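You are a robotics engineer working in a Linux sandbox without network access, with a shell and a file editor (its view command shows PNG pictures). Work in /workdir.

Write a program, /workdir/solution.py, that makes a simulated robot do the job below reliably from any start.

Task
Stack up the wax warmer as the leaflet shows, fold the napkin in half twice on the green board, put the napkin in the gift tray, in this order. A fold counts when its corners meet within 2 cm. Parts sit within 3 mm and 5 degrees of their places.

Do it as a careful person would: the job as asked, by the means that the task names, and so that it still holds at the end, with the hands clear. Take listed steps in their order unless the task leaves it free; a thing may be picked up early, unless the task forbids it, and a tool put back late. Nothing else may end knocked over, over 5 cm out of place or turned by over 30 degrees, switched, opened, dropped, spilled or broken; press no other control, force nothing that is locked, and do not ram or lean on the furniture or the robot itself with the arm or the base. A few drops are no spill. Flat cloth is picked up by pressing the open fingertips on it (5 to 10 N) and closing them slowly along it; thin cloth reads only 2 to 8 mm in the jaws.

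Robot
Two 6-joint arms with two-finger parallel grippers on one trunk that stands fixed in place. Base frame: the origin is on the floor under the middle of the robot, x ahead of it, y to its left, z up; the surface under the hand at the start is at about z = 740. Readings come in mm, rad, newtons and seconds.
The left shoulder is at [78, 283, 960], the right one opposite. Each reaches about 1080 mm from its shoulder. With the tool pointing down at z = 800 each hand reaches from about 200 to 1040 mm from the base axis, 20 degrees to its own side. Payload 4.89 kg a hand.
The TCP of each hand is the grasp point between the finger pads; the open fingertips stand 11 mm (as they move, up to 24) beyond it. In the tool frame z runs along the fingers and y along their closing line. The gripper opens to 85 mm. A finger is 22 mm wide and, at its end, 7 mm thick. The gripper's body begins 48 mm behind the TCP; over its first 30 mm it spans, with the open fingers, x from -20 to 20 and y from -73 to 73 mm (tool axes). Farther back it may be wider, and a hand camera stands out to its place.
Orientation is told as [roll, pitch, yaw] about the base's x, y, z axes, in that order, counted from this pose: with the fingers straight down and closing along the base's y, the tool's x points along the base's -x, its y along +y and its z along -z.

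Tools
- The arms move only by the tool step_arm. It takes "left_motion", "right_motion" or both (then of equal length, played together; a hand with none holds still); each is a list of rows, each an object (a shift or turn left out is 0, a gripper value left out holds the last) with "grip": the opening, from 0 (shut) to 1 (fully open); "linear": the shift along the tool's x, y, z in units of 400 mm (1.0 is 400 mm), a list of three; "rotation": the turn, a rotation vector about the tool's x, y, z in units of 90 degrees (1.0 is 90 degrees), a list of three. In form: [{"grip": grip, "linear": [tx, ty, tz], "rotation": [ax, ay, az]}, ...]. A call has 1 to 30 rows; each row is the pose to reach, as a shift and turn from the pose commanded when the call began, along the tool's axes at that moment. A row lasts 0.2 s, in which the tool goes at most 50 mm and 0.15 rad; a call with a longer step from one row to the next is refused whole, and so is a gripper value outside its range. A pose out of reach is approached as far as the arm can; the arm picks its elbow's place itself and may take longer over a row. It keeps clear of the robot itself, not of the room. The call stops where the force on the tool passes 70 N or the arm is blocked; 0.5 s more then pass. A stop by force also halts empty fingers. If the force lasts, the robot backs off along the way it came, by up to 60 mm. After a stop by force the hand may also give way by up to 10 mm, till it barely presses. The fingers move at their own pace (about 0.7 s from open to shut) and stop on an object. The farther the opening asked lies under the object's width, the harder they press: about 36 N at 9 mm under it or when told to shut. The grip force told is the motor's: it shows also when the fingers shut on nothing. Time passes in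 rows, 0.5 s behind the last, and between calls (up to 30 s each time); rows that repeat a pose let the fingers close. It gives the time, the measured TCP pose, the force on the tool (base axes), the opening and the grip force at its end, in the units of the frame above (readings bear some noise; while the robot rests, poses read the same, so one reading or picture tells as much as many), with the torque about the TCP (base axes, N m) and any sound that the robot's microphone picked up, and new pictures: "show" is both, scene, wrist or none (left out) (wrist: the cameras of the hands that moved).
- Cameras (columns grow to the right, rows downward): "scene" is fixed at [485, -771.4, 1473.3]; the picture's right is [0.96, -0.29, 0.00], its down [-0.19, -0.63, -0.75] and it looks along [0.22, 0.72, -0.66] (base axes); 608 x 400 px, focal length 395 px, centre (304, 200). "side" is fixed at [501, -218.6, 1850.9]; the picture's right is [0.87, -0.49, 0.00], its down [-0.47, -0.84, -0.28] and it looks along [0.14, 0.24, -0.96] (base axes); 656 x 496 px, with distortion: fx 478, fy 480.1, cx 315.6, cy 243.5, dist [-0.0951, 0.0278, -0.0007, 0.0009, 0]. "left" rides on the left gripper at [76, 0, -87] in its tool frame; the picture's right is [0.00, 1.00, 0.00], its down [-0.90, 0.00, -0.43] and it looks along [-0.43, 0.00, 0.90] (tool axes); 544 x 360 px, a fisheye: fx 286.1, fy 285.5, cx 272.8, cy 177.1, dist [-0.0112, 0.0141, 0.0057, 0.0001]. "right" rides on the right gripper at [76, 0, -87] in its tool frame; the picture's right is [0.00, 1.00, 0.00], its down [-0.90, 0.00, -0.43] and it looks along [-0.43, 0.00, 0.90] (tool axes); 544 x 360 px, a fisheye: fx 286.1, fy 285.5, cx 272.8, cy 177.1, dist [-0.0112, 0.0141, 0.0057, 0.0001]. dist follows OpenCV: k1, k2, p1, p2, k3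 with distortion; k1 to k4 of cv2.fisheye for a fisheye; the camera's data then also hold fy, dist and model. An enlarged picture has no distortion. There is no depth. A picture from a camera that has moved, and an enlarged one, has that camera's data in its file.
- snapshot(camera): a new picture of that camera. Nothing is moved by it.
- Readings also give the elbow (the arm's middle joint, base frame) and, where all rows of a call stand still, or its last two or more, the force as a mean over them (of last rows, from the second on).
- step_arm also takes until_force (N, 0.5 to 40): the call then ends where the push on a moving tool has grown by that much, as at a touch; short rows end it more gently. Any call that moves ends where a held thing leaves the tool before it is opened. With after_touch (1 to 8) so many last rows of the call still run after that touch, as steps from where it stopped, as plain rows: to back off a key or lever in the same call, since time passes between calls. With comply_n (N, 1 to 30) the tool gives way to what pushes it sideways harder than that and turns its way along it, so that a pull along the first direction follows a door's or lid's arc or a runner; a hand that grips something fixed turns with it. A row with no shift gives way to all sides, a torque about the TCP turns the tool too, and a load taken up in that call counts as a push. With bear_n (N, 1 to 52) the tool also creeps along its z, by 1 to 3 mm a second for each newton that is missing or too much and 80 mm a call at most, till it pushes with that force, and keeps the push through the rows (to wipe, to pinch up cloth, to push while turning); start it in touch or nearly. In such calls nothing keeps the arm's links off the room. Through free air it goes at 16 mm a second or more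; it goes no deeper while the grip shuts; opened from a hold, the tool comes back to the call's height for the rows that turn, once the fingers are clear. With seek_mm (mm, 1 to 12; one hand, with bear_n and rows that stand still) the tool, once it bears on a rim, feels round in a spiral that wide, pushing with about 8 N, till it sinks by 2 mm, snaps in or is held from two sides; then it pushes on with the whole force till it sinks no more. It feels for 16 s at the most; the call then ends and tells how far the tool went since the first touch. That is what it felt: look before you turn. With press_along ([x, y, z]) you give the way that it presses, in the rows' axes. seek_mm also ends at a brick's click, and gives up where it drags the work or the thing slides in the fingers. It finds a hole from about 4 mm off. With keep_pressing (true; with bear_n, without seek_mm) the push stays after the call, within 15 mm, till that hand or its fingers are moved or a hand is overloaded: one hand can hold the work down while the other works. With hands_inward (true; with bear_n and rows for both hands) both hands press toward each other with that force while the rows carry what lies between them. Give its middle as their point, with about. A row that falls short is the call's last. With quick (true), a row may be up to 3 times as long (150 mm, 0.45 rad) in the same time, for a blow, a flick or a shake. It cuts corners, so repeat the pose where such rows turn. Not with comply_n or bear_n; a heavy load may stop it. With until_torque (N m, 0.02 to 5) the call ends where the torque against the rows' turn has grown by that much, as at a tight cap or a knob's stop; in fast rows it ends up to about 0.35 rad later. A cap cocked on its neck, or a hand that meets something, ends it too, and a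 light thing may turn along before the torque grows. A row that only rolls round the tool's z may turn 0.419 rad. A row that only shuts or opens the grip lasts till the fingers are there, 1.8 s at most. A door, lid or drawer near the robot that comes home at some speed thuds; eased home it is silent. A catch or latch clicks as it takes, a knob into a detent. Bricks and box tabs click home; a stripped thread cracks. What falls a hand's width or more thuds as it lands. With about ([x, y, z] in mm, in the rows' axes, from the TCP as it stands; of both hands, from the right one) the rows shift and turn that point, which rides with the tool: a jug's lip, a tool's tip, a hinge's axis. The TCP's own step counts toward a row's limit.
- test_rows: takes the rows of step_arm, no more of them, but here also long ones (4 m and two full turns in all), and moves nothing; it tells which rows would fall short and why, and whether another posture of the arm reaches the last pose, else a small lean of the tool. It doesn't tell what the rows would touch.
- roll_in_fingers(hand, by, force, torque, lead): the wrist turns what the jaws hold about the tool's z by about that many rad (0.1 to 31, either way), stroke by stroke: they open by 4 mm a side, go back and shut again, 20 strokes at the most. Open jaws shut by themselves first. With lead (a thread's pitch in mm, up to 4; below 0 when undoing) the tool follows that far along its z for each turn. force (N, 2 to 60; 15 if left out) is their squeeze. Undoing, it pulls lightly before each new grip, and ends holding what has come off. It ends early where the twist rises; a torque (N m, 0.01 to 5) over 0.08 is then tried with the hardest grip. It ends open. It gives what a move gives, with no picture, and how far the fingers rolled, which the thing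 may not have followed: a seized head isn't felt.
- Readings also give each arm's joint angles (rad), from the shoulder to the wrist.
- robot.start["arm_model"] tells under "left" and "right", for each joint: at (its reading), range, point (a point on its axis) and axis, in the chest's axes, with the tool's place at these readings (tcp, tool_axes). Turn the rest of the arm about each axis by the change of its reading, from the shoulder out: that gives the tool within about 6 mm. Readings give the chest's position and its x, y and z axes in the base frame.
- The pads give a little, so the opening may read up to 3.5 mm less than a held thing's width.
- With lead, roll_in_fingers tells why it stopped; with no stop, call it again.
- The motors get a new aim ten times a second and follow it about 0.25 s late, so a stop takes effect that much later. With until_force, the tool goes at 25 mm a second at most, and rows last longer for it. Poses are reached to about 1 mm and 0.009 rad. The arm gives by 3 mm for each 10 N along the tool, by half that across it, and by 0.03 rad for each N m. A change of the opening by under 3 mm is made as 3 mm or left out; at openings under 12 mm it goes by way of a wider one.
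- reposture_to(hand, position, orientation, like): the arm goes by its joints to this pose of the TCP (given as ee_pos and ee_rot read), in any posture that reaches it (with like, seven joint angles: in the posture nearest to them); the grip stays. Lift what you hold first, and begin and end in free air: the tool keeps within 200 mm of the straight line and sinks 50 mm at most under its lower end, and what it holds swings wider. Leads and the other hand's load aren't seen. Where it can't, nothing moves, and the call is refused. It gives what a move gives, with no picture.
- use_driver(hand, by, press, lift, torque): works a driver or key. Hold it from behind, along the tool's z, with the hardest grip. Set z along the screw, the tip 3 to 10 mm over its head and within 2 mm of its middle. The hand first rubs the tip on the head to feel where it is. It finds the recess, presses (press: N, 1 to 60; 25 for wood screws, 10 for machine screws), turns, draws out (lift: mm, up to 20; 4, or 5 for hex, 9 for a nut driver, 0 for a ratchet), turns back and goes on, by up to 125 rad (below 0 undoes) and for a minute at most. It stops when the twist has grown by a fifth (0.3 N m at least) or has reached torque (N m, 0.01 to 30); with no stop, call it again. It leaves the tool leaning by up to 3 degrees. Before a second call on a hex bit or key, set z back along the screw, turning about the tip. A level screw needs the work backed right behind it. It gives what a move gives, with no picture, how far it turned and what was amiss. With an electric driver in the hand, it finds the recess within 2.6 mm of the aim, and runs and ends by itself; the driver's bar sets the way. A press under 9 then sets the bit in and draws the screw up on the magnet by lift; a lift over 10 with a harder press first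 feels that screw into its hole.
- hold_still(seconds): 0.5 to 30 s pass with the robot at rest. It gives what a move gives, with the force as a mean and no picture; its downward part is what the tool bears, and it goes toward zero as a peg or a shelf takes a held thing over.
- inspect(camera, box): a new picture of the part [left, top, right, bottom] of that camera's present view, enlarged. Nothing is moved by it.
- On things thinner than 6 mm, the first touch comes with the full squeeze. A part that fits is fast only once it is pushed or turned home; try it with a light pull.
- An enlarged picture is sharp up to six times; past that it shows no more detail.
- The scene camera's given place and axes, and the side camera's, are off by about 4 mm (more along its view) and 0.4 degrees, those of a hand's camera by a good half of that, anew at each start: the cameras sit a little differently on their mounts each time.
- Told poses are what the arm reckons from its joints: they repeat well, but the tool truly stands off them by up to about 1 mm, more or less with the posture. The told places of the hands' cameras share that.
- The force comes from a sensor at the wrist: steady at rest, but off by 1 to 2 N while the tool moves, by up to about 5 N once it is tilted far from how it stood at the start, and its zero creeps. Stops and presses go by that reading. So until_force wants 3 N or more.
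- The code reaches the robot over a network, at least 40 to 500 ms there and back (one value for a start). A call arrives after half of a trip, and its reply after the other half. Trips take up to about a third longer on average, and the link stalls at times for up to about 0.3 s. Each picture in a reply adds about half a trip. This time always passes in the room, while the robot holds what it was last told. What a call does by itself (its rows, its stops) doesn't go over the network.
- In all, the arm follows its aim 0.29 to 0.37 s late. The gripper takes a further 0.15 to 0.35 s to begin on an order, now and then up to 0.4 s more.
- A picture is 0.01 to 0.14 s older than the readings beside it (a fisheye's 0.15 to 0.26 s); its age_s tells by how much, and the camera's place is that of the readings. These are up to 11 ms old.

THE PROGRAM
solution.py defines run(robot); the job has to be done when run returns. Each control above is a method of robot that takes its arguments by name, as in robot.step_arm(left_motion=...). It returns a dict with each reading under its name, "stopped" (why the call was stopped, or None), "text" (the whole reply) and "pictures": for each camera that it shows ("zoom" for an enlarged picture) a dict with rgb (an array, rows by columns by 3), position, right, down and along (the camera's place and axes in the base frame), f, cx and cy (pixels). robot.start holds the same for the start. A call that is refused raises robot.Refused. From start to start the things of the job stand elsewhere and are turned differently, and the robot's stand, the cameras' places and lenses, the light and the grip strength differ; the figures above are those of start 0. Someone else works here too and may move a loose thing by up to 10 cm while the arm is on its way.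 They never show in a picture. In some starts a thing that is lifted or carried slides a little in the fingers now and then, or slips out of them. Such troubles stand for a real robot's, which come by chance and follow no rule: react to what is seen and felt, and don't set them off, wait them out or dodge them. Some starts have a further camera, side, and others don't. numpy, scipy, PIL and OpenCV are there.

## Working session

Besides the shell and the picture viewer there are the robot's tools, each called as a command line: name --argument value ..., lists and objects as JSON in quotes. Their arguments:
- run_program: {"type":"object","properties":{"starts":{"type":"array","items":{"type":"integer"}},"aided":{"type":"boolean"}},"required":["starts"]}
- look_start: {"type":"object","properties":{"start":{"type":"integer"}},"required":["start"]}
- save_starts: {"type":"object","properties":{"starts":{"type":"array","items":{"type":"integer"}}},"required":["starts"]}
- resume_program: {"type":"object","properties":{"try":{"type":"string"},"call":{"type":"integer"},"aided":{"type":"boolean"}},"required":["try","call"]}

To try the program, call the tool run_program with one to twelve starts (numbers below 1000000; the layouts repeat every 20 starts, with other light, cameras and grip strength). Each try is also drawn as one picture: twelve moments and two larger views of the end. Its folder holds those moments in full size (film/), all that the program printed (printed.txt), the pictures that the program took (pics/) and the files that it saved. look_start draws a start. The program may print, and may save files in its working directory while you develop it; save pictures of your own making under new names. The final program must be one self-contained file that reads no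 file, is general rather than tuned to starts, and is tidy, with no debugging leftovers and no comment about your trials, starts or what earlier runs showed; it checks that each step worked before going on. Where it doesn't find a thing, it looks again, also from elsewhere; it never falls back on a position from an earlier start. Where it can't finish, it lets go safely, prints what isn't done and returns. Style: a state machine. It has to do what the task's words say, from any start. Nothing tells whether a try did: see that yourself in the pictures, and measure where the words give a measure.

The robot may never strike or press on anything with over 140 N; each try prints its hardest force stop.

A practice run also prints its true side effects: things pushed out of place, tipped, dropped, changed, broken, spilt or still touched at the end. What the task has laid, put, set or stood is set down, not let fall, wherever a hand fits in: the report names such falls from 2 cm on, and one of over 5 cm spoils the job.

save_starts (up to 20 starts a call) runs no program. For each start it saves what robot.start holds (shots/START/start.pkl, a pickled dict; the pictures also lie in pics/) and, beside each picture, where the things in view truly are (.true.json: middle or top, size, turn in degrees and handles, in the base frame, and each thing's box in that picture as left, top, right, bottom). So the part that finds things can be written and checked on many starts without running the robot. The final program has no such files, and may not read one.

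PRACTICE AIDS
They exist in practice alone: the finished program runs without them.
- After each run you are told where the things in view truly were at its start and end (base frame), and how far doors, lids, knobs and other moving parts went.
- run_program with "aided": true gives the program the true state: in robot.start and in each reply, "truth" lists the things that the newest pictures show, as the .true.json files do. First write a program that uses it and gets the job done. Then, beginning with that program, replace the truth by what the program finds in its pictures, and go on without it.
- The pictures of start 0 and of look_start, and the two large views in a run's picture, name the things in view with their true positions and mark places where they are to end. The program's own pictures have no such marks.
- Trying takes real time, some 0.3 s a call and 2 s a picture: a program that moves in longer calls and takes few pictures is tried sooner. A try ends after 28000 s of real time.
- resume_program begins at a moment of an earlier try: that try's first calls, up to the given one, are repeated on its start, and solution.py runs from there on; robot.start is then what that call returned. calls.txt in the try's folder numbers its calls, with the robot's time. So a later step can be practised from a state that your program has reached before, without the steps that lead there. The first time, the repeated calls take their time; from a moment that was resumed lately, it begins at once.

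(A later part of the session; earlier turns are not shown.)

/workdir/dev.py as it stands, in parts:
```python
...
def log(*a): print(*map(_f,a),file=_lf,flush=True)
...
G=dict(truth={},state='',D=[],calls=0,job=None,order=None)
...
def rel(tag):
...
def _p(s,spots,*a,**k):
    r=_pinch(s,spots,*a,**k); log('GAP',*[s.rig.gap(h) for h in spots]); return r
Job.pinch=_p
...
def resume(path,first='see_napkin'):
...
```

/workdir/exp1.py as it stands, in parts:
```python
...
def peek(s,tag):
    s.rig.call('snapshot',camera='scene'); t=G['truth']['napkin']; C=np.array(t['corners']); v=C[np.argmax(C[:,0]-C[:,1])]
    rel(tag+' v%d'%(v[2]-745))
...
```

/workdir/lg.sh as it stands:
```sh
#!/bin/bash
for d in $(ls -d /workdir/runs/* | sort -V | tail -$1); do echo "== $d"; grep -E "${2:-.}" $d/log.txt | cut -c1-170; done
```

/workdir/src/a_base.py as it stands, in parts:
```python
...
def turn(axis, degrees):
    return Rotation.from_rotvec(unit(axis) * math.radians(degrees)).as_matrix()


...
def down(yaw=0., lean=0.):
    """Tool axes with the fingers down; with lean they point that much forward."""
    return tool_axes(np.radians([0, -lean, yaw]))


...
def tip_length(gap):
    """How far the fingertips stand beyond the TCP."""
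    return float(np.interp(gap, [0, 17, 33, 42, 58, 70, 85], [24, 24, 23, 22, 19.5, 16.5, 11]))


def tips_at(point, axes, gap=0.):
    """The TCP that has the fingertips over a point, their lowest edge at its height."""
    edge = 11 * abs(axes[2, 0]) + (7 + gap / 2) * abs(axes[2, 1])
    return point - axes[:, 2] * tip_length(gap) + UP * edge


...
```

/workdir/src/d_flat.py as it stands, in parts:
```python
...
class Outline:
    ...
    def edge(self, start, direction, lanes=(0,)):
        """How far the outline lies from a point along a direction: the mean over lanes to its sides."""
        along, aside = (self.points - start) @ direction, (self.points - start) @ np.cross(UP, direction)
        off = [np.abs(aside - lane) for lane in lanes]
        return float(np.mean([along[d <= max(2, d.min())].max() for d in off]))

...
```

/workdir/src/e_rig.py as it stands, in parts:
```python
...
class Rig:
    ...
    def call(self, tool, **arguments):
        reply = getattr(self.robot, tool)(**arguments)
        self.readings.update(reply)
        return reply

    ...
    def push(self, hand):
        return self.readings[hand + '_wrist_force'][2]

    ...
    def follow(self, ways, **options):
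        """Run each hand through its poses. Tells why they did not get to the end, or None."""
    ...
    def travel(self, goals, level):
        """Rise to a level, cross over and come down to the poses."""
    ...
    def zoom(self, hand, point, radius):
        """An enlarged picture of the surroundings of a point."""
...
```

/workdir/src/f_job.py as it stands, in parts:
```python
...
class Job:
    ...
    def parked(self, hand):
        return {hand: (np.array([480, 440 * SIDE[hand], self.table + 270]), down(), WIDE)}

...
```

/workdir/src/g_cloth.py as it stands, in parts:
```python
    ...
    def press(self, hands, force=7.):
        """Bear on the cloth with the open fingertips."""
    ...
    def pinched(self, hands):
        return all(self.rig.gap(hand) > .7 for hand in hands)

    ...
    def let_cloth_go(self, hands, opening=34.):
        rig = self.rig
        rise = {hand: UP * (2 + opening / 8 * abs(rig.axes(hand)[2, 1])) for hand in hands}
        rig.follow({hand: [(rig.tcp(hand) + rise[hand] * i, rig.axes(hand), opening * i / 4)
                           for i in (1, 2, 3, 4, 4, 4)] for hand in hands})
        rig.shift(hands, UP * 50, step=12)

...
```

```bash
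cd /workdir && sed -i "s/    r=_pinch(s,spots,\*a,\*\*k); log('GAP',\*\[s.rig.gap(h) for h in spots\]); return r/    r=_pinch(s,spots,*a,**k)\n    if not r: log('GAP fail')\n    else: log('GAP',*[s.rig.gap(h) for h in spots])\n    return r/" dev.py && cat > exp2.py <<'EOF'
def peek(s,tag):
    s.rig.call('snapshot',camera='scene'); t=G['truth']['napkin']; rel(tag); 
def epinch(s,inner,opening,roll=0,share=1.,F=7,xo=0):
    rig,n,level=s.rig,s.shape,s.board[2]+2
    axes=turn(n.ahead,roll)@down(n.yaw)
    c=n.centre+n.ahead*xo
    grip=at(c-n.left*(n.edge(c,-n.left,(-10,0,10))-inner),level)
    spots={'right':(grip-n.left*opening/2,axes)}
    rig.travel({'right':(tips_at(spots['right'][0]+UP*110,axes),axes,None)},s.safe_level)
    for height in (45,8):
        rig.go({hand:(tips_at(point+UP*height,axes),axes,opening) for hand,(point,axes) in spots.items()},dwell=2)
    t0=np.array(rig.readings['right_wrist_torque'])
    s.press(spots,F); log('   TQ',np.array(rig.readings['right_wrist_torque'])*100-t0*100,'tipz',rig.tcp('right')[2]-tip_length(opening)-s.table)
    gaps=[*np.arange(opening-4,11,-4),6,0,0,0]; slide=n.left*opening/2*share
    rig.follow({hand:[(rig.tcp(hand)-rig.axes(hand)[:,2]*(tip_length(gap)-tip_length(opening))+slide*(1-gap/opening),rig.axes(hand),gap) for gap in gaps] for hand in spots})
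    rig.grip(spots,0,rows=6)
    log('GAP',inner,opening,roll,share,F,'->',rig.gap('right'),'f',rig.push('right'))
    return s.pinched(spots)
EOF
cat > solution.py <<'EOF'
import glob
exec(''.join(open(f).read() for f in sorted(glob.glob('/workdir/src/*.py'))))
exec(open('/workdir/dev.py').read())
exec(open('/workdir/exp2.py').read())
TR=[dict(inner=48,opening=42),dict(inner=38,opening=42,roll=3),dict(inner=22,opening=30,roll=4),dict(inner=48,opening=42,share=0),dict(inner=34,opening=30)]
def to_tray(s):
    if not TR: return None
    s.rig.travel(s.parked('left'),s.safe_level)
    ok=epinch(s,**TR.pop(0)); rig=s.rig
    if ok:
        p=rig.tcp('right'); a=rig.axes('right')
        rig.go({'right':(p+(0,-35,45),a,None)},step=9); log('   gap up',rig.gap('right'))
        rig.zoom('right',rig.tcp('right')+(0,0,-30),70); peek(s,'up')
        rig.go({'right':(p+(0,-15,12),a,None)},step=9)
    s.let_cloth_go(['right'])
    return s.see_napkin
Job.to_tray=to_tray
resume('/workdir/runs/032_start804/state131.pkl')
EOF
```

```text
(no output)
```

resume_program --try "032_start804" --call 131 --aided true

```text
start 804: the program crashed; ended at 315 s after 22 calls; force stops 0; side effects: gift napkin is still touched; picture: runs/033_start804/film.png
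truly, at the start (base frame, mm): warmer foot middle [710.0, 198.0, 750.0], turned -101.0 degrees; tealight cup middle [586.0, 279.0, 749.0], turned 157.0 degrees; tealight middle [853.0, 237.0, 756.0], turned 144.0 degrees; warmer sleeve middle [808.0, 434.0, 775.0], turned -10.0 degrees; copper collar middle [771.0, 308.0, 749.0], turned -12.0 degrees; melting dish middle [863.0, 341.0, 750.0], turned 36.0 degrees; wax tart middle [526.0, 217.0, 748.0], turned 88.0 degrees; pierced dome middle [598.0, 404.0, 760.0], turned 116.0 degrees; napkin middle [735.0, -79.0, 744.0], its own corners [[593.0, 70.0, 745.0], [585.0, -211.0, 745.0], [869.0, -223.0, 745.0], [876.0, 58.0, 745.0]], 100% lying open; green board top [710.0, -70.0, 744.0], turned -90.0 degrees; gift tray top [743.0, -371.0, 745.0], turned -91.0 degrees; gift tray middle [743.0, -371.0, 751.0], turned -91.0 degrees; wax tablet middle [705.0, 670.0, 789.0], turned -82.0 degrees; folded class t-shirt middle [752.0, 677.0, 771.0], turned -89.0 degrees; folded class t-shirt middle [744.0, 669.0, 750.0], turned -91.0 degrees
truly, at the end (base frame, mm): warmer foot middle [710.0, 198.0, 750.0], turned -101.0 degrees; tealight cup middle [586.0, 279.0, 749.0], turned 157.0 degrees; tealight middle [853.0, 237.0, 756.0], turned 144.0 degrees; warmer sleeve middle [808.0, 434.0, 775.0], turned -10.0 degrees; copper collar middle [771.0, 308.0, 749.0], turned -12.0 degrees; melting dish middle [863.0, 341.0, 750.0], turned 36.0 degrees; wax tart middle [526.0, 217.0, 748.0], turned 88.0 degrees; pierced dome middle [598.0, 404.0, 760.0], turned 116.0 degrees; napkin middle [753.0, -187.0, 764.0], its own corners [[674.0, -137.0, 745.0], [687.0, -129.0, 745.0], [694.0, -127.0, 745.0], [694.0, -127.0, 748.0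]], 21% lying open; green board top [710.0, -70.0, 744.0], turned -90.0 degrees; gift tray top [743.0, -371.0, 745.0], turned -91.0 degrees; gift tray middle [743.0, -371.0, 751.0], turned -91.0 degrees; wax tablet middle [705.0, 670.0, 789.0], turned -82.0 degrees; folded class t-shirt middle [752.0, 677.0, 771.0], turned -89.0 degrees; warmer leaflet middle [1050.0, 100.0, 873.0], turned -85.0 degrees; folded class t-shirt middle [744.0, 669.0, 750.0], turned -91.0 degrees
Traceback (most recent call last):
  File "<string>", line 95, in run
  File "<string>", line 1085, in run
  File "<string>", line 556, in run
  File "solution.py", line 13, in to_tray
    rig.zoom('right',rig.tcp('right')+(0,0,-30),70); peek(s,'up')
    ~~~~~~~~^^^^^^^^^^^^^^^^^^^^^^^^^^^^^^^^^^^^^^^
  File "<string>", line 504, in zoom
KeyError: 'right'
```

```bash
cd /workdir && ./lg.sh 1 "GAP|TQ|REL|gap up|outline|Error|STOP"
```

```text
== /workdir/runs/033_start804
   outline napkin (749.9,-163.4,745.9) (151.2,145.6) 5.15
REL see (-14,-2) (4,-1) (-4,-5) max 18
   TQ (25.0,-3.0,2.0) tipz 5.70
GAP 48 42 0 1.00 7 -> 9.60 f 8.90
   gap up 9.10
Error Traceback (most recent call last):
KeyError: 'right'
```

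```bash
cd /workdir && sed -i "s/rig.zoom('right',rig.tcp('right')+(0,0,-30),70); peek/rig.look('right'); peek/" solution.py
```

```text
(no output)
```

resume_program --try "032_start804" --call 131 --aided true

```text
start 804: the program ran to its end; ended at 547 s after 139 calls; force stops 0; side effects: none; picture: runs/034_start804/film.png
truly, at the start (base frame, mm): warmer foot middle [710.0, 198.0, 750.0], turned -101.0 degrees; tealight cup middle [586.0, 279.0, 749.0], turned 157.0 degrees; tealight middle [853.0, 237.0, 756.0], turned 144.0 degrees; warmer sleeve middle [808.0, 434.0, 775.0], turned -10.0 degrees; copper collar middle [771.0, 308.0, 749.0], turned -12.0 degrees; melting dish middle [863.0, 341.0, 750.0], turned 36.0 degrees; wax tart middle [526.0, 217.0, 748.0], turned 88.0 degrees; pierced dome middle [598.0, 404.0, 760.0], turned 116.0 degrees; napkin middle [735.0, -79.0, 744.0], its own corners [[593.0, 70.0, 745.0], [585.0, -211.0, 745.0], [869.0, -223.0, 745.0], [876.0, 58.0, 745.0]], 100% lying open; green board top [710.0, -70.0, 744.0], turned -90.0 degrees; gift tray top [743.0, -371.0, 745.0], turned -91.0 degrees; gift tray middle [743.0, -371.0, 751.0], turned -91.0 degrees; wax tablet middle [705.0, 670.0, 789.0], turned -82.0 degrees; folded class t-shirt middle [752.0, 677.0, 771.0], turned -89.0 degrees; folded class t-shirt middle [744.0, 669.0, 750.0], turned -91.0 degrees
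truly, at the end (base frame, mm): warmer foot middle [710.0, 198.0, 750.0], turned -101.0 degrees; tealight cup middle [586.0, 279.0, 749.0], turned 157.0 degrees; tealight middle [853.0, 237.0, 756.0], turned 144.0 degrees; warmer sleeve middle [808.0, 434.0, 775.0], turned -10.0 degrees; copper collar middle [771.0, 308.0, 749.0], turned -12.0 degrees; melting dish middle [863.0, 341.0, 750.0], turned 36.0 degrees; wax tart middle [526.0, 217.0, 748.0], turned 88.0 degrees; pierced dome middle [598.0, 404.0, 760.0], turned 116.0 degrees; napkin middle [757.0, -262.0, 753.0], its own corners [[678.0, -253.0, 741.0], [695.0, -253.0, 741.0], [698.0, -253.0, 742.0], [697.0, -264.0, 742.0]], 14% lying open; green board top [710.0, -70.0, 744.0], turned -90.0 degrees; gift tray top [744.0, -381.0, 748.0], turned -91.0 degrees; gift tray middle [744.0, -381.0, 754.0], turned -91.0 degrees; wax tablet middle [705.0, 670.0, 789.0], turned -82.0 degrees; folded class t-shirt middle [752.0, 677.0, 771.0], turned -89.0 degrees; folded class t-shirt middle [744.0, 669.0, 750.0], turned -91.0 degrees
Done: stack the wax warmer
Done: fold the napkin twice
NOT DONE: put the napkin in the gift tray
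```

```bash
cd /workdir && ./lg.sh 1 "GAP|TQ|REL|gap up|outline|Error|STOP"
```

```text
== /workdir/runs/034_start804
   outline napkin (749.8,-163.4,745.9) (151.1,145.6) 5.11
REL see (-14,-2) (4,-1) (-4,-5) max 18
   TQ (26.0,18.0,4.0) tipz 5.70
GAP 48 42 0 1.00 7 -> 6.00 f 10.10
   gap up 5.50
REL up (-18,-14) (2,1) (-5,-4) max 25
   outline napkin (752.5,-199.0,745.9) (156.5,144.3) 6.56
REL see (-18,-14) (3,1) (-4,-4) max 26
   TQ (65.0,36.0,6.0) tipz 5.00
GAP 38 42 3 1.00 7 -> 28.30 f 20.60
   gap up 28.30
REL up (-17,-27) (2,4) (-3,2) max 36
   outline napkin (748.6,-223.6,745.9) (161.6,150.8) 18.58
REL see (-18,-26) (2,3) (-3,1) max 35
   TQ (-16.0,6.0,-1.0) tipz 6.11
GAP 22 30 4 1.00 7 -> 0.00 f 9.50
   outline napkin (754.9,-230.8,745.9) (166.0,132.4) 1.85
REL see (-23,-20) (3,2) (-3,2) max 34
   TQ (28.0,18.0,-4.0) tipz 6.30
GAP 48 42 0 0 7 -> 9.60 f 4.50
   gap up 10.30
REL up (-27,-14) (-1,6) (-7,7) max 33
   outline napkin (760.4,-251.8,745.9) (151.0,84.0) 0.00
REL see (-16,12) (-1,4) (-6,5) max 20
   TQ (10.0,-2.0,2.0) tipz 7.31
GAP 34 30 0 1.00 7 -> 7.70 f 8.70
   gap up 7.70
REL up (-17,9) (2,6) (-2,5) max 19
   outline napkin (757.3,-262.0,745.9) (156.2,73.5) 5.19
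REL see (-19,11) (1,11) (-2,11) max 22
```

```bash
cd /workdir && cat mont.py | head -30; ls runs/034_start804/pics | head -50; ls runs/034_start804/film
```

```text
import sys,cv2,numpy as np,os
def mont(files,out,cols=3,w=540,labels=None):
    ims=[]
    for i,f in enumerate(files):
        im=cv2.imread(f) if isinstance(f,str) else f
        k=w/im.shape[1]; im=cv2.resize(im,None,fx=k,fy=k,interpolation=cv2.INTER_AREA if k<1 else cv2.INTER_CUBIC)
        lab=labels[i] if labels else (os.path.basename(f)[:-4] if isinstance(f,str) else str(i))
        cv2.putText(im,lab,(3,16),0,0.55,(0,255,255),1); ims.append(im[:,:w])
    rows=[]
    for i in range(0,len(ims),cols):
        r=ims[i:i+cols]; h=max(x.shape[0] for x in r)
        c=np.zeros((h,w*cols,3),np.uint8)
        for j,x in enumerate(r): c[:x.shape[0],j*w:j*w+x.shape[1]]=x
        rows.append(c)
    cv2.imwrite(out,np.vstack(rows))
if __name__=='__main__':
    mont(sys.argv[4:],sys.argv[1],int(sys.argv[2]),int(sys.argv[3]))
168_left.json
168_left.png
172_left.json
172_left.png
188_right.json
188_right.png
189_scene.json
189_scene.png
197_left.json
197_left.png
201_left.json
201_left.png
221_right.json
221_right.png
222_scene.json
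222_scene.png
230_left.json
230_left.png
234_left.json
234_left.png
253_left.json
253_left.png
257_left.json
257_left.png
272_right.json
272_right.png
273_scene.json
273_scene.png
281_left.json
281_left.png
284_left.json
284_left.png
298_right.json
298_right.png
299_scene.json
299_scene.png
307_left.json
307_left.png
310_left.json
310_left.png
00_264s.png
01_293s.png
02_311s.png
03_329s.png
04_348s.png
05_372s.png
06_392s.png
07_435s.png
08_463s.png
09_494s.png
10_518s.png
11_547s.png
```

```bash
cd /workdir && P=runs/034_start804/pics; python mont.py view/m.png 2 544 $P/172_left.png $P/188_right.png $P/201_left.png $P/221_right.png
```

```text
(no output)
```

View /workdir/view/m.png

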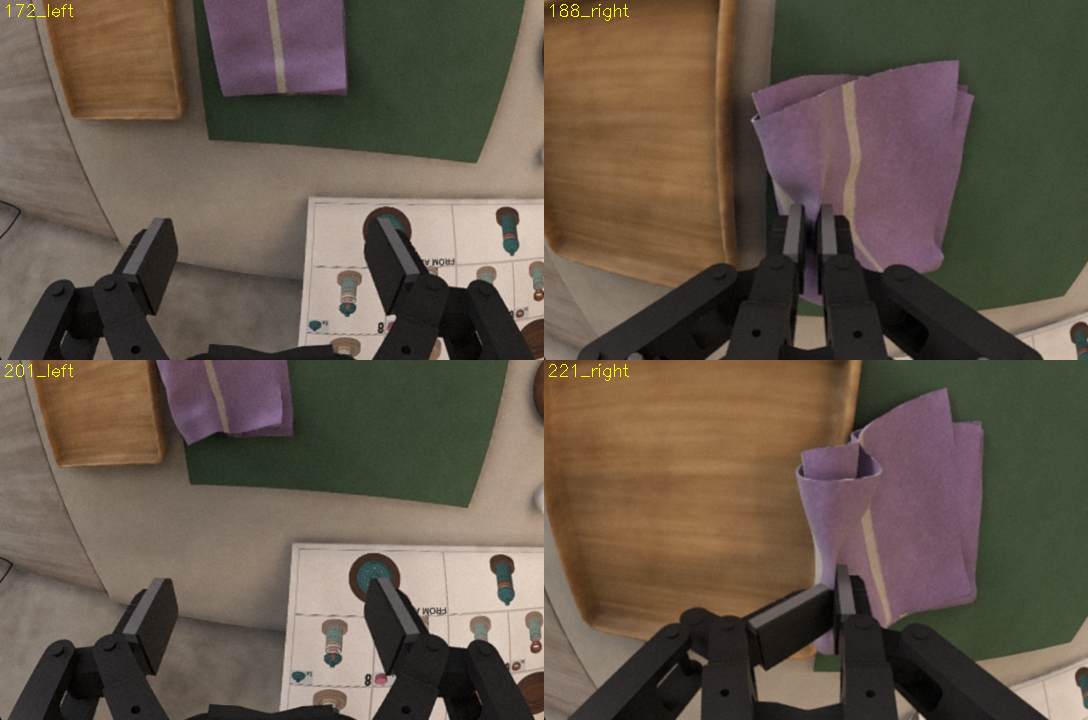

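```bash
cd /workdir && for d in $(ls -d runs/* | sort -V); do n=${d##*/}; echo ${n%%_*}; done | uniq -c | tr '\n' ';'; echo; for n in $(seq -w 5 26); do d=$(ls -d runs/0${n}_* | head -1); echo "--- $n: $(grep -hE 'VAR(IANTS|S)? *=' -A2 $d/solution.py | head -3 | cut -c1-330)"; done; grep -nE "bias|off" cloth.py | head
```

```text
      1 002;      1 003;      1 004;      1 005;      3 006;      4 007;      4 008;      3 009;      3 010;      1 011;      1 012;      1 013;      4 014;      2 015;      6 016;      4 017;      6 018;      1 019;      1 020;      4 021;      8 022;      8 023;      8 024;      8 025;      4 026;     10 027;      1 028;      1 029;      1 030;      1 031;      8 032;      1 033;      1 034;
--- 05: 
--- 06: 
--- 07: 
--- 08: 
--- 09: 
--- 10: 
--- 11: 
--- 12: 
--- 13: 
--- 14: 
--- 15: 
--- 16: 
--- 17: 
--- 18: 
--- 19: 
--- 20: 
--- 21: 
--- 22: 
--- 23: 
--- 24: 
--- 25: 
--- 26: 
63:    """outline along ex through p, and the stripe's offset near both ends, from two opposite yaws"""
```

```bash
cd /workdir && for n in $(seq -w 5 26); do d=$(ls -d runs/0${n}_* | head -1); echo "--- $n: $(wc -l < $d/solution.py) $(tail -n +2 $d/solution.py | grep -E 'dict\(|\]\[' | head -2 | cut -c1-260)"; done
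```

```text
--- 05: 29     C=np.array(T['napkin']['own_corners']); cen=C.mean(0)
--- 06: 37     P=[dict(a0=0,a1=-45,op=30,H=135),dict(a0=30,a1=-45,op=30,H=135),dict(a0=15,a1=-45,op=22,H=125)][max(v,0)%3]; log(P)
    C=np.array(T['napkin']['own_corners']); cen=C.mean(0)
--- 07: 41     P=[dict(yaw=180,a1=-70,op=30,H=135,e=12,side=27),dict(yaw=90,a1=-45,op=28,H=130,e=11,side=15),dict(yaw=90,a1=-45,op=24,H=125,e=17,side=15),dict(yaw=90,a1=-45,op=40,H=120,e=17,side=15)][v%4]; log(P)
    g.path({h:[(Q[h][0]+sh[h]*min(i,n)/n,Q[h][1],op*(1-min(i,n)/n)) for i in range(1,n+3)] for h in G},bear_n=7,show='wrist'); g.st('shut'); lognap(g)
--- 08: 40     P=[dict(yaw=0,a1=-45,op=32,H=70,e=3,side=27),dict(yaw=0,a1=-45,op=32,H=70,e=11,side=27),dict(yaw=180,a1=-72,op=32,H=70,e=3,side=27),dict(yaw=0,a1=-45,op=32,H=45,e=-2,side=40)][v%4]; log(P)
    g.path({h:[(Q[h][0]+sh[h]*(1-x/P['op']),Q[h][1],x/85) for x in gaps] for h in G},bear_n=7,show='wrist'); g.st('shut'); lognap(g)
--- 09: 36     P=[dict(a1=0,op=40,side=15,d=-1),dict(a1=30,op=40,side=15,d=-1),dict(a1=30,op=50,side=45,d=-1)][v%3]; log(P)
    g.path({h:[(Q[h][0]+up*2*min(i,4),Q[h][1],.4*min(i,4)/4) for i in range(1,7)] for h in G},show='wrist'); lognap(g)
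--- 10: 6     P=[dict(fi=15,ni=15,ft=0,nt=-30,op=40,F=7),dict(fi=12,ni=12,ft=8,nt=-22,op=50,F=9),dict(fi=15,ni=20,ft=0,nt=-38,op=50,F=7)][v%3]; log(P)
--- 11: 19     P=[dict(at=[710,-180],yaw=0,op=45,H=150),dict(at=[710,-180],yaw=0,op=45,H=60),dict(at=[710,-172],yaw=90,op=45,H=150)][v%3]; log(P)
--- 12: 19     P=[dict(at=[710,-180],yaw=0,op=45,H=150),dict(at=[710,-180],yaw=0,op=45,H=60),dict(at=[710,-172],yaw=90,op=45,H=150)][v%3]; log(P)
--- 13: 19     P=[dict(at=[710,-180],yaw=0,op=45,H=150),dict(at=[710,-180],yaw=0,op=45,H=60),dict(at=[710,-172],yaw=90,op=45,H=150)][v%3]; log(P)
--- 14: 6     P=dict(n1=0,fi=22,ni=22,t=15,op=40,F=7,bias=0,a2=[0,30][v%2],cin=10,cop=45,csh=[0,1][v%2],a3=[30,0][v%2]); log(P)
--- 15: 37         c=np.array(T[name]['centre']); F=np.array(T['warmer foot']['centre'])
                if n!=name and 'foot_top_z' in o and o['size'][0]<100:
--- 16: 68         up_t(); P=dict(g.last['pictures'][cam]); P['rgb']=cv2.imencode('.png',P['rgb'])[1]
        D.append(dict(tag=tag,pic=P,pose=g.pose(hand),gap=g.rd[hand+'_finger_gap'],truth={k:dict(v) for k,v in T.items()},seen=[t['name'] for t in g.last.get('truth',[])],hand=hand))
--- 17: 6     P=dict(b1=2,fi=15,ni=18,t=33,op=[40,48][v%2],F=8,b2=-5,ten=v//2%2,a2=0,cin=10,cop=45,a3=0); log(P)
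--- 18: 7     P=dict(b1=5,fi=5,ni=18,t=33,op=36,F=7,b2=0,ten=0,a2=0,cin=8,cop=45,a3=0,ft=0,fy=0)
    P.update([dict(),dict(fi=0),dict(fi=-4,ft=-10),dict(b1=0,fy=90,fi=11,op=36,t=38),dict(b1=0,F=22,fi=13),dict(b1=0,fy=40,fi=6,op=40,t=38)][v]); log(P)
--- 19: 16         g.grip([h],[op/85]*6,bear_n=F); z=g.pose(h)[0][2]-tipext(op)
--- 20: 6     P=dict(b1=0,fi=27,ni=18,t=28,op=40,F=7,b2=0,ten=0,a2=0,end=0)
    P.update([dict(),dict(end=3),dict(op=56),dict(fi=36,t=32)][v]); log(P)
--- 21: 7     P=dict(b1=0,fi=4,ni=10,t=26,ft=0,op=40,F=7,ten=0,a2=0,end=0,st=1)
    P.update([dict(),dict(fi=7),dict(fi=1,t=14,ft=-10),dict(st=0.5)][v]); log(P)
--- 22: 8     P=dict(b1=0,fi=4,ni=12,t=20,ft=-5,op=40,F=7,ten=0,a1=45,a2=45,a3=0,end=0,st=1,dh=-5,ci=9,cop=45,cz=2,cd=1,cs=70,cl=130)
    P.update([dict(),dict(a1=30,a2=30,a3=30),dict(a1=45,a2=30,cd=-1),dict(a1=30,a2=45,a3=30,cd=-1)][v]); log(P)
--- 23: 8     P=dict(b1=0,fi=8,ni=12,t=20,ft=-5,op=40,F=7,ten=0,a1=80,an=40,af=0,end=0,st=1,ci=20,cop=36,cs=70,cl=130,mode='A',dz=55)
    P.update([dict(),dict(mode='C',an=30,af=30),dict(an=30,af=-20,ci=30,cop=46),dict(mode='C',a1=60,ci=28,cop=46)][v]); log(P)
--- 24: 8     P=dict(b1=0,fi=9,ni=12,t=20,ft=-5,op=40,F=7,a1=30,an=0,af=35,end=0,st=1,ci=22,cop=42,dz=50,dy=14,L=190,a3=0)
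    P.update([dict(),dict(af=0,a3=30),dict(dy=0,af=45,an=25,a3=30),dict(af=25,an=-15,dy=17)][v]); log(P)
--- 25: 8     P=dict(b1=0,fi=9,ni=12,t=24,ft=4,op=42,F=7,a1=30,an=30,af=30,end=0,st=1,ci=22,cop=42,dz=50,dy=0,L=190,a3=0)
    P.update([dict(),dict(an=45,af=45),dict(an=15,af=45),dict(an=45,af=15)][v]); log(P)
--- 26: 5 
```

```bash
cd /workdir && for d in runs/014_* runs/017_* runs/018_* runs/020_*; do echo "--- $d"; grep -hE "corn|own|nap|F1|REL" $d/printed.txt $d/log.txt 2>/dev/null | head -4 | cut -c1-200; done | head -70
```

```text
--- runs/014_start10
   nap  [[453, 122, 745], [451, -126, 745], [735, -134, 745], [737, 114, 745]] 759.0 0.91 d [248, 380, 284, 284, 373, 248]
   nap hang [[450, -1, 758], [455, -3, 761], [736, -9, 762], [733, -9, 760]] 900.0 0.07 d [5, 286, 281, 283, 278, 3]
   nap prelay [[451, 24, 762], [456, 18, 765], [738, 23, 764], [735, 23, 763]] 903.0 0.08 d [7, 287, 282, 284, 279, 3]
   nap  [[450, -3, 746], [456, -10, 745], [739, -10, 745], [734, -4, 745]] 765.0 0.5 d [9, 289, 283, 284, 278, 7]
--- runs/014_start18
   nap  [[636, -14, 745], [639, -262, 745], [923, -264, 745], [920, -15, 745]] 760.0 0.92 d [248, 380, 284, 284, 374, 249]
   nap hang [[635, -142, 760], [640, -144, 763], [922, -140, 761], [919, -140, 761]] 901.0 0.08 d [5, 287, 282, 284, 279, 3]
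   nap prelay [[602, -87, 762], [607, -89, 766], [888, -83, 766], [886, -83, 765]] 905.0 0.08 d [5, 286, 281, 284, 279, 2]
   nap  [[601, -103, 745], [606, -112, 745], [889, -112, 745], [884, -104, 745]] 765.0 0.48 d [10, 288, 283, 283, 278, 9]
--- runs/014_start21
   nap  [[581, 202, 745], [588, -46, 745], [872, -45, 745], [865, 203, 745]] 761.0 0.92 d [248, 381, 284, 284, 372, 248]
   nap hang [[580, 78, 760], [584, 76, 763], [868, 80, 759], [864, 81, 759]] 901.0 0.08 d [4, 288, 284, 284, 280, 4]
   nap prelay [[550, -15, 762], [554, -16, 765], [837, -7, 762], [834, -6, 762]] 903.0 0.08 d [4, 287, 283, 284, 280, 3]
   nap  [[551, 17, 745], [556, 17, 746], [839, 15, 745], [835, 16, 745]] 766.0 0.5 d [5, 288, 283, 284, 279, 4]
--- runs/014_start33
   nap  [[591, 93, 745], [589, -156, 745], [872, -166, 745], [875, 83, 745]] 761.0 0.93 d [249, 382, 283, 284, 372, 249]
   nap hang [[588, -27, 760], [593, -38, 763], [875, -48, 762], [871, -48, 761]] 901.0 0.09 d [12, 287, 282, 283, 278, 4]
   nap prelay [[602, 32, 763], [607, 15, 765], [890, 19, 765], [885, 19, 764]] 904.0 0.09 d [17, 288, 283, 283, 278, 5]
   nap  [[602, -2, 746], [608, -10, 745], [892, -14, 745], [886, -4, 745]] 767.0 0.5 d [10, 290, 284, 284, 278, 11]
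--- runs/017_start201
   nap  [[596, 218, 745], [605, -64, 745], [855, -61, 745], [843, 220, 745]] 758.0 0.9 d [282, 380, 250, 247, 370, 281]
   nap hang [[723, 220, 760], [728, -61, 760], [729, -62, 760], [724, 216, 763]] 900.0 0.08 d [281, 282, 1, 4, 277, 278]
   nap prelay [[757, 213, 763], [753, -68, 763], [754, -69, 763], [757, 208, 767]] 903.0 0.08 d [281, 282, 1, 5, 276, 277]
   nap  [[725, 215, 745], [727, -67, 745], [733, -69, 745], [726, 211, 745]] 765.0 0.5 d [282, 284, 6, 4, 278, 280]
--- runs/017_start222
   nap  [[605, 49, 745], [635, -231, 745], [884, -208, 745], [851, 71, 745]] 758.0 0.92 d [281, 379, 250, 246, 371, 280]
   nap hang [[718, 62, 759], [754, -217, 759], [754, -219, 758], [728, 60, 764]] 899.0 0.08 d [281, 283, 2, 10, 278, 280]
   nap prelay [[798, 63, 762], [802, -218, 762], [802, -221, 762], [805, 59, 765]] 902.0 0.09 d [281, 284, 3, 8, 277, 280]
   nap  [[774, 65, 745], [777, -217, 745], [783, -220, 745], [778, 61, 745]] 764.0 0.51 d [282, 285, 6, 5, 278, 281]
--- runs/017_start245
   nap  [[504, 18, 745], [498, -264, 745], [748, -274, 745], [751, 8, 745]] 758.0 0.93 d [282, 380, 250, 247, 371, 282]
   nap hang [[619, 16, 761], [619, -266, 760], [620, -268, 759], [629, 12, 764]] 900.0 0.09 d [282, 284, 2, 10, 278, 280]
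   nap prelay [[697, 13, 764], [699, -268, 763], [699, -271, 763], [708, 9, 767]] 903.0 0.09 d [281, 284, 3, 11, 277, 280]
   nap  [[658, 19, 745], [675, -262, 745], [682, -270, 745], [674, 11, 745]] 766.0 0.52 d [281, 289, 10, 17, 273, 281]
--- runs/017_start267
   nap  [[645, 61, 745], [658, -221, 745], [909, -213, 745], [891, 68, 745]] 758.0 0.91 d [282, 380, 251, 246, 371, 281]
   nap hang [[756, 64, 757], [775, -217, 760], [775, -219, 759], [771, 62, 763]] 899.0 0.09 d [281, 283, 2, 15, 279, 281]
   nap prelay [[815, 61, 760], [798, -220, 763], [798, -222, 762], [816, 58, 765]] 902.0 0.09 d [281, 283, 2, 3, 278, 280]
   nap  [[781, 62, 745], [779, -220, 745], [784, -222, 745], [777, 60, 746]] 764.0 0.51 d [282, 284, 5, 4, 280, 282]
--- runs/018_start241
   nap  [[601, 219, 745], [604, -63, 745], [857, -61, 745], [847, 220, 745]] 758.0 0.92 d [282, 379, 253, 246, 373, 281]
   nap hang [[727, 222, 765], [734, -60, 763], [735, -61, 763], [740, 218, 769]] 904.0 0.1 d [282, 283, 1, 13, 278, 279]
   nap prelay [[763, 215, 769], [748, -66, 766], [749, -68, 765], [767, 211, 774]] 907.0 0.1 d [281, 283, 2, 5, 277, 279]
   nap  [[724, 216, 745], [730, -66, 745], [733, -69, 745], [726, 212, 745]] 765.0 0.51 d [282, 285, 4, 4, 278, 281]
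--- runs/018_start262
   nap  [[607, 49, 745], [638, -231, 745], [885, -208, 745], [854, 72, 745]] 758.0 0.91 d [281, 378, 248, 248, 372, 281]
   nap hang [[738, 66, 765], [762, -215, 763], [762, -218, 762], [750, 62, 771]] 904.0 0.09 d [282, 285, 3, 12, 277, 280]
   nap prelay [[804, 64, 767], [800, -217, 766], [800, -220, 765], [815, 60, 772]] 906.0 0.09 d [281, 284, 3, 11, 277, 280]
   nap  [[773, 65, 745], [776, -215, 745], [782, -218, 745], [775, 62, 745]] 767.0 0.51 d [280, 283, 6, 3, 277, 280]
--- runs/018_start285
   nap  [[509, 23, 745], [491, -258, 745], [742, -278, 745], [756, 4, 745]] 759.0 0.92 d [281, 380, 251, 247, 372, 282]
   nap hang [[637, 23, 766], [614, -257, 751], [623, -275, 777], [635, 5, 767]] 904.0 0.08 d [280, 298, 20, 18, 262, 280]
   nap prelay [[711, 20, 769], [695, -261, 755], [700, -278, 782], [710, 2, 771]] 907.0 0.09 d [281, 298, 17, 18, 263, 280]
   nap  [[658, 27, 745], [690, -253, 745], [669, -275, 745], [672, 7, 745]] 767.0 0.51 d [281, 302, 30, 24, 260, 282]
--- runs/018_start307
   nap  [[643, 59, 745], [661, -222, 745], [910, -212, 745], [891, 69, 745]] 759.0 0.91 d [281, 380, 249, 248, 370, 281]
   nap hang [[769, 67, 760], [783, -214, 759], [784, -214, 759], [776, 60, 762]] 899.0 0.07 d [281, 281, 1, 9, 274, 274]
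   nap prelay [[808, 64, 764], [804, -217, 762], [804, -219, 762], [811, 59, 767]] 902.0 0.09 d [281, 283, 2, 5, 276, 278]
   nap  [[773, 67, 745], [781, -215, 745], [783, -219, 745], [776, 62, 745]] 765.0 0.51 d [282, 286, 4, 5, 277, 281]
--- runs/018_start324
   nap  [[611, 71, 745], [603, -211, 745], [853, -222, 745], [858, 59, 745]] 758.0 0.91 d [282, 380, 250, 247, 371, 281]
   nap hang [[731, 68, 760], [725, -214, 760], [725, -217, 759], [739, 63, 765]] 900.0 0.09 d [282, 285, 3, 9, 277, 280]
   nap prelay [[758, 65, 764], [752, -217, 762], [752, -219, 761], [763, 61, 767]] 902.0 0.09 d [282, 284, 2, 6, 278, 280]
   nap  [[723, 65, 745], [726, -217, 745], [733, -220, 745], [726, 61, 745]] 764.0 0.51 d [282, 285, 7, 5, 278, 281]
--- runs/018_start346
   nap  [[604, 166, 745], [613, -115, 745], [862, -112, 745], [851, 169, 745]] 758.0 0.92 d [281, 379, 249, 247, 370, 281]
   nap hang [[717, 171, 761], [734, -110, 759], [735, -113, 758], [726, 167, 765]] 899.0 0.09 d [281, 284, 3, 9, 277, 280]
   nap prelay [[746, 165, 765], [752, -117, 763], [753, -118, 763], [756, 161, 769]] 903.0 0.09 d [282, 283, 1, 10, 278, 279]
   nap  [[721, 167, 745], [728, -115, 745], [733, -121, 745], [728, 160, 745]] 767.0 0.51 d [282, 288, 7, 9, 275, 281]
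```

```bash
cd /workdir && cat sm.sh; for d in runs/022_* runs/023_* runs/024_* runs/025_*; do f=$d/log.txt; [ -f $f ] || f=$d/printed.txt; echo "${d##*/} $(head -1 $f | tr -d "' " | sed -E 's/b1:0,//; s/op:4[02],F:7,//; s/end:0,st:1,//; s/ten:0,//' | cut -c1-120) $(grep -hE '^ *(REL|rel)' $f | tr -d ' ' | tr '\n' ' ' | cut -c1-170)"; done
```

```text
#!/bin/bash
./lg.sh $1 "${2:-TILT|F1|REL|GAP[23]|stopped|Error}" | tr '\n' ' ' | sed 's/== \/workdir\/runs\//\n/g' | sed 's/REL //g; s/, /,/g'; echo
022_start401 {fi:4,ni:12,t:20,ft:-5,a1:45,a2:45,a3:0,dh:-5,ci:9,cop:45,cz:2,cd:1,cs:70,cl:130} RELhang[(-7,3),(12,-15),(3,-20)]max26 RELF2[(-12,12),(9,-9),(-1,-21)]max34 RELhang3[(-3,21),(-36,-21),(-34,-27)]max56 RELF3[(-19,34),(-33,3),(-41,-16)]max54 
022_start402 {fi:4,ni:12,t:20,ft:-5,a1:45,a2:45,a3:0,dh:-5,ci:9,cop:45,cz:2,cd:1,cs:70,cl:130} RELhang[(-9,3),(9,-19),(1,-23)]max28 RELF2[(-11,3),(8,-2),(0,0)]max19 RELhang3[(-16,9),(23,-8),(32,-19)]max55 RELF3[(-15,10),(15,-6),(13,-2)]max34 
022_start425 {fi:4,ni:12,t:20,ft:-5,a1:30,a2:30,a3:30,dh:-5,ci:9,cop:45,cz:2,cd:1,cs:70,cl:130} RELhang[(-10,2),(10,-14),(2,-15)]max25 RELF2[(-12,3),(4,-4),(-2,-2)]max17 RELhang3[(-6,11),(2,-28),(-16,-18)]max39 RELF3[(-14,7),(10,0),(-12,20)]max29 
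022_start427 {fi:4,ni:12,t:20,ft:-5,a1:30,a2:30,a3:30,dh:-5,ci:9,cop:45,cz:2,cd:1,cs:70,cl:130} RELhang[(-8,3),(8,-17),(0,-18)]max25 RELF2[(-12,4),(4,-5),(-1,-3)]max18 RELhang3[(10,24),(-2,-24),(-14,-12)]max49 RELF3[(-9,10),(11,0),(-5,15)]max22 
022_start446 {fi:4,ni:12,t:20,ft:-5,a1:45,a2:30,a3:0,dh:-5,ci:9,cop:45,cz:2,cd:-1,cs:70,cl:130} RELhang[(-8,13),(10,-8),(0,-10)]max27 RELF2[(-12,4),(6,-6),(0,-3)]max20 RELhang3[(4,19),(-6,-29),(-17,-20)]max49 RELF3[(-8,19),(12,-4),(-1,-34)]max53 
022_start450 {fi:4,ni:12,t:20,ft:-5,a1:45,a2:30,a3:0,dh:-5,ci:9,cop:45,cz:2,cd:-1,cs:70,cl:130} RELhang[(-3,1),(6,-13),(2,-20)]max21 RELF2[(-9,8),(16,-1),(7,-1)]max26 RELhang3[(-3,-6),(15,8),(6,-4)]max22 RELF3[(-8,-1),(30,-24),(21,-49)]max56 
022_start469 {fi:4,ni:12,t:20,ft:-5,a1:30,a2:45,a3:30,dh:-5,ci:9,cop:45,cz:2,cd:-1,cs:70,cl:130} RELhang[(-9,3),(9,-19),(0,-23)]max28 RELF2[(-11,2),(7,-5),(-5,-9)]max19 RELhang3[(-2,9),(-11,-37),(-28,-35)]max51 RELF3[(-10,2),(25,127),(-3,111)]max129 
022_start473 {fi:4,ni:12,t:20,ft:-5,a1:30,a2:45,a3:30,dh:-5,ci:9,cop:45,cz:2,cd:-1,cs:70,cl:130} RELhang[(7,1),(15,-35),(21,-32)]max38 RELF2[(-2,2),(6,-29),(13,-25)]max32 RELhang3[(-28,19),(-10,-23),(-17,21)]max45 RELF3[(-124,-108),(-32,15),(-90,-92)]max164 
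023_start481 {fi:8,ni:12,t:20,ft:-5,a1:80,an:40,af:0,ci:20,cop:36,cs:70,cl:130,mode:A,dz:55} RELhang[(-1,0),(9,-26),(2,-22)]max27 RELF2[(-1,-1),(5,-12),(6,-53)]max53 RELpinch3[(-2,-4),(6,-13),(7,-49)]max49 RELhang3[(7,0),(10,-9),(4,-18)]max18 RELF3[(7,9),(6,1),(-
023_start482 {fi:8,ni:12,t:20,ft:-5,a1:80,an:40,af:0,ci:20,cop:36,cs:70,cl:130,mode:A,dz:55} RELhang[(-5,2),(8,-19),(3,-16)]max24 RELF2[(-10,7),(4,-4),(3,-6)]max18 RELpinch3[(-10,6),(5,-2),(3,-5)]max17 RELhang3[(-11,8),(10,-9),(3,-15)]max27 RELF3[(-14,10),(11,-10
023_start505 {fi:8,ni:12,t:20,ft:-5,a1:80,an:30,af:30,ci:20,cop:36,cs:70,cl:130,mode:C,dz:55} RELhang[(-20,33),(8,-17),(-10,-18)]max57 RELF2[(-13,39),(3,0),(-2,3)]max42 RELpinch3[(-15,39),(2,-1),(-3,2)]max43 RELdrag[(42,4),(0,-2),(1,1)]max42 RELdrag[(39,15),(0,-2)
023_start507 {fi:8,ni:12,t:20,ft:-5,a1:80,an:30,af:30,ci:20,cop:36,cs:70,cl:130,mode:C,dz:55} RELhang[(-12,2),(9,-13),(6,-18)]max26 RELF2[(-14,9),(6,-7),(2,-6)]max25 RELpinch3[(-14,9),(6,-6),(3,-6)]max25 RELdrag[(15,9),(-8,-2),(-5,0)]max24 RELdrag[(11,13),(-6,-5),
023_start526 {fi:8,ni:12,t:20,ft:-5,a1:80,an:30,af:-20,ci:30,cop:46,cs:70,cl:130,mode:A,dz:55} RELhang[(-1,1),(13,-14),(11,-14)]max20 RELF2[(-8,2),(11,-29),(-2,-29)]max36 RELpinch3[(-8,2),(11,-29),(-2,-29)]max36 RELhang3[(-8,2),(11,-29),(-2,-29)]max36 RELF3[(-8,2),
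023_start530 {fi:8,ni:12,t:20,ft:-5,a1:80,an:30,af:-20,ci:30,cop:46,cs:70,cl:130,mode:A,dz:55} RELhang[(17,-2),(-11,-18),(9,-21)]max32 RELF2[(24,1),(-18,5),(-6,-7)]max42 RELpinch3[(19,5),(-18,1),(-9,0)]max37 RELhang3[(13,5),(-11,-5),(1,-5)]max26 RELF3[(10,12),(-14,
023_start549 {fi:8,ni:12,t:20,ft:-5,a1:60,an:40,af:0,ci:28,cop:46,cs:70,cl:130,mode:C,dz:55} RELhang[(-9,8),(9,-13),(0,-15)]max27 RELF2[(-10,6),(8,-7),(1,-7)]max22 RELpinch3[(-10,6),(8,-7),(4,-8)]max22 RELdrag[(10,-6),(-38,19),(-37,19)]max54 RELdrag[(8,-12),(-93,
023_start553 {fi:8,ni:12,t:20,ft:-5,a1:60,an:40,af:0,ci:28,cop:46,cs:70,cl:130,mode:C,dz:55} RELhang[(-6,8),(10,-8),(-6,-27)]max35 RELF2[(-14,7),(2,-6),(-2,-4)]max20 RELpinch3[(-13,8),(2,-6),(3,-6)]max21 RELdrag[(9,-11),(-51,31),(-63,35)]max85 RELdrag[(8,-11),(-8
024_start561 {fi:9,ni:12,t:20,ft:-5,a1:30,an:0,af:35,ci:22,cop:42,dz:50,dy:14,L:190,a3:0} RELhang[(-7,8),(8,-5),(1,-8)]max19 RELF2[(-7,1),(5,26),(0,17)]max27 RELpinch3[(-7,0),(6,26),(1,17)]max29 RELdrag[(-7,1),(6,26),(1,18)]max28 RELdrag[(-8,0),(6,18),(2,14)]m
024_start562 {fi:9,ni:12,t:20,ft:-5,a1:30,an:0,af:35,ci:22,cop:42,dz:50,dy:14,L:190,a3:0} RELhang[(-13,3),(-4,-24),(-5,-28)]max32 RELF2[(-18,-5),(-9,0),(-8,-2)]max18 RELpinch3[(-18,-5),(-9,0),(-8,-2)]max18 RELdrag[(-18,-5),(-9,0),(-8,-2)]max18 RELdrag[(-18,-5)
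024_start585 {fi:9,ni:12,t:20,ft:-5,a1:30,an:0,af:0,ci:22,cop:42,dz:50,dy:14,L:190,a3:30} RELhang[(-10,2),(0,-23),(0,-24)]max27 RELF2[(-9,0),(0,20),(-1,16)]max21 RELpinch3[(-9,-1),(0,20),(-1,15)]max22 RELdrag[(-9,0),(0,21),(-1,16)]max22 RELdrag[(-9,0),(0,21),(
024_start587 {fi:9,ni:12,t:20,ft:-5,a1:30,an:0,af:0,ci:22,cop:42,dz:50,dy:14,L:190,a3:30} RELhang[(-7,2),(-25,-22),(-27,-38)]max46 RELF2[(-10,1),(-20,-1),(-33,-24)]max40 RELpinch3[(-13,-2),(-20,0),(-33,-21)]max39 RELdrag[(-14,-5),(-22,3),(-33,-16)]max36 RELdra
024_start606 {fi:9,ni:12,t:20,ft:-5,a1:30,an:25,af:45,ci:22,cop:42,dz:50,dy:0,L:190,a3:30} RELhang[(-9,8),(8,-18),(-1,-15)]max31 RELF2[(-13,0),(7,-13),(-1,-22)]max25 RELpinch3[(-13,0),(7,-13),(-1,-22)]max25 RELdrag[(-13,0),(7,-13),(-1,-22)]max25 RELdrag[(-13,0)
024_start610 {fi:9,ni:12,t:20,ft:-5,a1:30,an:25,af:45,ci:22,cop:42,dz:50,dy:0,L:190,a3:30} RELhang[(-9,5),(9,-13),(4,-16)]max25 RELF2[(-7,1),(6,-14),(-1,-24)]max25 RELpinch3[(-7,1),(6,-14),(-1,-24)]max25 RELdrag[(-7,1),(6,-14),(-1,-24)]max25 RELdrag[(-7,1),(6,-
024_start629 {fi:9,ni:12,t:20,ft:-5,a1:30,an:-15,af:25,ci:22,cop:42,dz:50,dy:17,L:190,a3:0} RELhang[(-8,1),(6,-17),(0,-19)]max22 RELF2[(-6,1),(7,24),(0,14)]max26 RELpinch3[(-6,1),(7,24),(0,13)]max26 RELdrag[(-7,1),(7,24),(1,18)]max26 RELdrag[(-9,0),(6,16),(1,14)
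024_start638 {fi:9,ni:12,t:20,ft:-5,a1:30,an:-15,af:25,ci:22,cop:42,dz:50,dy:17,L:190,a3:0} RELhang[(-4,7),(11,-6),(2,-3)]max19 RELF2[(-13,3),(10,7),(5,-21)]max30 RELpinch3[(-13,3),(10,7),(5,-21)]max30 RELdrag[(-13,3),(10,7),(5,-21)]max30 RELdrag[(-13,3),(10,7),
025_start641 {fi:9,ni:12,t:24,ft:4,a1:30,an:30,af:30,ci:22,cop:42,dz:50,dy:0,L:190,a3:0} RELhang[(-11,5),(9,-9),(-2,-13)]max24 RELF2[(-12,-2),(6,-4),(-2,-18)]max18 RELpinch3[(-11,-2),(7,-5),(-2,-18)]max18 RELdrag[(-12,-1),(7,-5),(-2,-17)]max19 RELdrag[(-13,0)
025_start642 {fi:9,ni:12,t:24,ft:4,a1:30,an:30,af:30,ci:22,cop:42,dz:50,dy:0,L:190,a3:0} RELhang[(-10,11),(8,-10),(-1,-15)]max27 RELF2[(-9,0),(6,-5),(0,-13)]max15 RELpinch3[(-9,-2),(7,-5),(0,-13)]max16 RELdrag[(-9,-2),(7,-5),(0,-13)]max16 RELdrag[(-9,-2),(7,-
025_start665 {fi:9,ni:12,t:24,ft:4,a1:30,an:45,af:45,ci:22,cop:42,dz:50,dy:0,L:190,a3:0} RELhang[(2,2),(12,-19),(8,-19)]max23 
025_start667 {fi:9,ni:12,t:24,ft:4,a1:30,an:45,af:45,ci:22,cop:42,dz:50,dy:0,L:190,a3:0} RELhang[(-5,3),(10,-11),(2,-19)]max23 RELF2[(-9,0),(7,-3),(0,-9)]max16 RELpinch3[(-10,-2),(7,-4),(0,-10)]max17 RELdrag[(-9,-4),(8,-2),(2,-9)]max17 RELdrag[(-11,1),(9,-6),
025_start686 {fi:9,ni:12,t:24,ft:4,a1:30,an:15,af:45,ci:22,cop:42,dz:50,dy:0,L:190,a3:0} RELhang[(-6,2),(10,-21),(2,-28)]max31 RELF2[(-7,0),(11,-3),(1,-14)]max18 RELpinch3[(-10,-3),(11,-3),(1,-14)]max21 RELdrag[(-10,-3),(11,-3),(1,-14)]max21 RELdrag[(-10,-3),
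025_start690 {fi:9,ni:12,t:24,ft:4,a1:30,an:15,af:45,ci:22,cop:42,dz:50,dy:0,L:190,a3:0} RELhang[(-15,22),(8,-4),(-7,-2)]max34 RELF2[(-12,-2),(6,-3),(-8,-20)]max22 RELpinch3[(-12,-2),(6,-3),(-8,-20)]max22 RELdrag[(-12,-1),(6,-2),(-7,-16)]max19 RELdrag[(-13,-1
025_start709 {fi:9,ni:12,t:24,ft:4,a1:30,an:45,af:15,ci:22,cop:42,dz:50,dy:0,L:190,a3:0} RELhang[(-6,8),(10,-6),(1,-7)]max21 RELF2[(-11,1),(15,-5),(2,-17)]max26 RELpinch3[(-11,1),(15,-5),(2,-17)]max26 
025_start718 {fi:9,ni:12,t:24,ft:4,a1:30,an:45,af:15,ci:22,cop:42,dz:50,dy:0,L:190,a3:0} RELhang[(-12,0),(12,-30),(8,-31)]max38 
```

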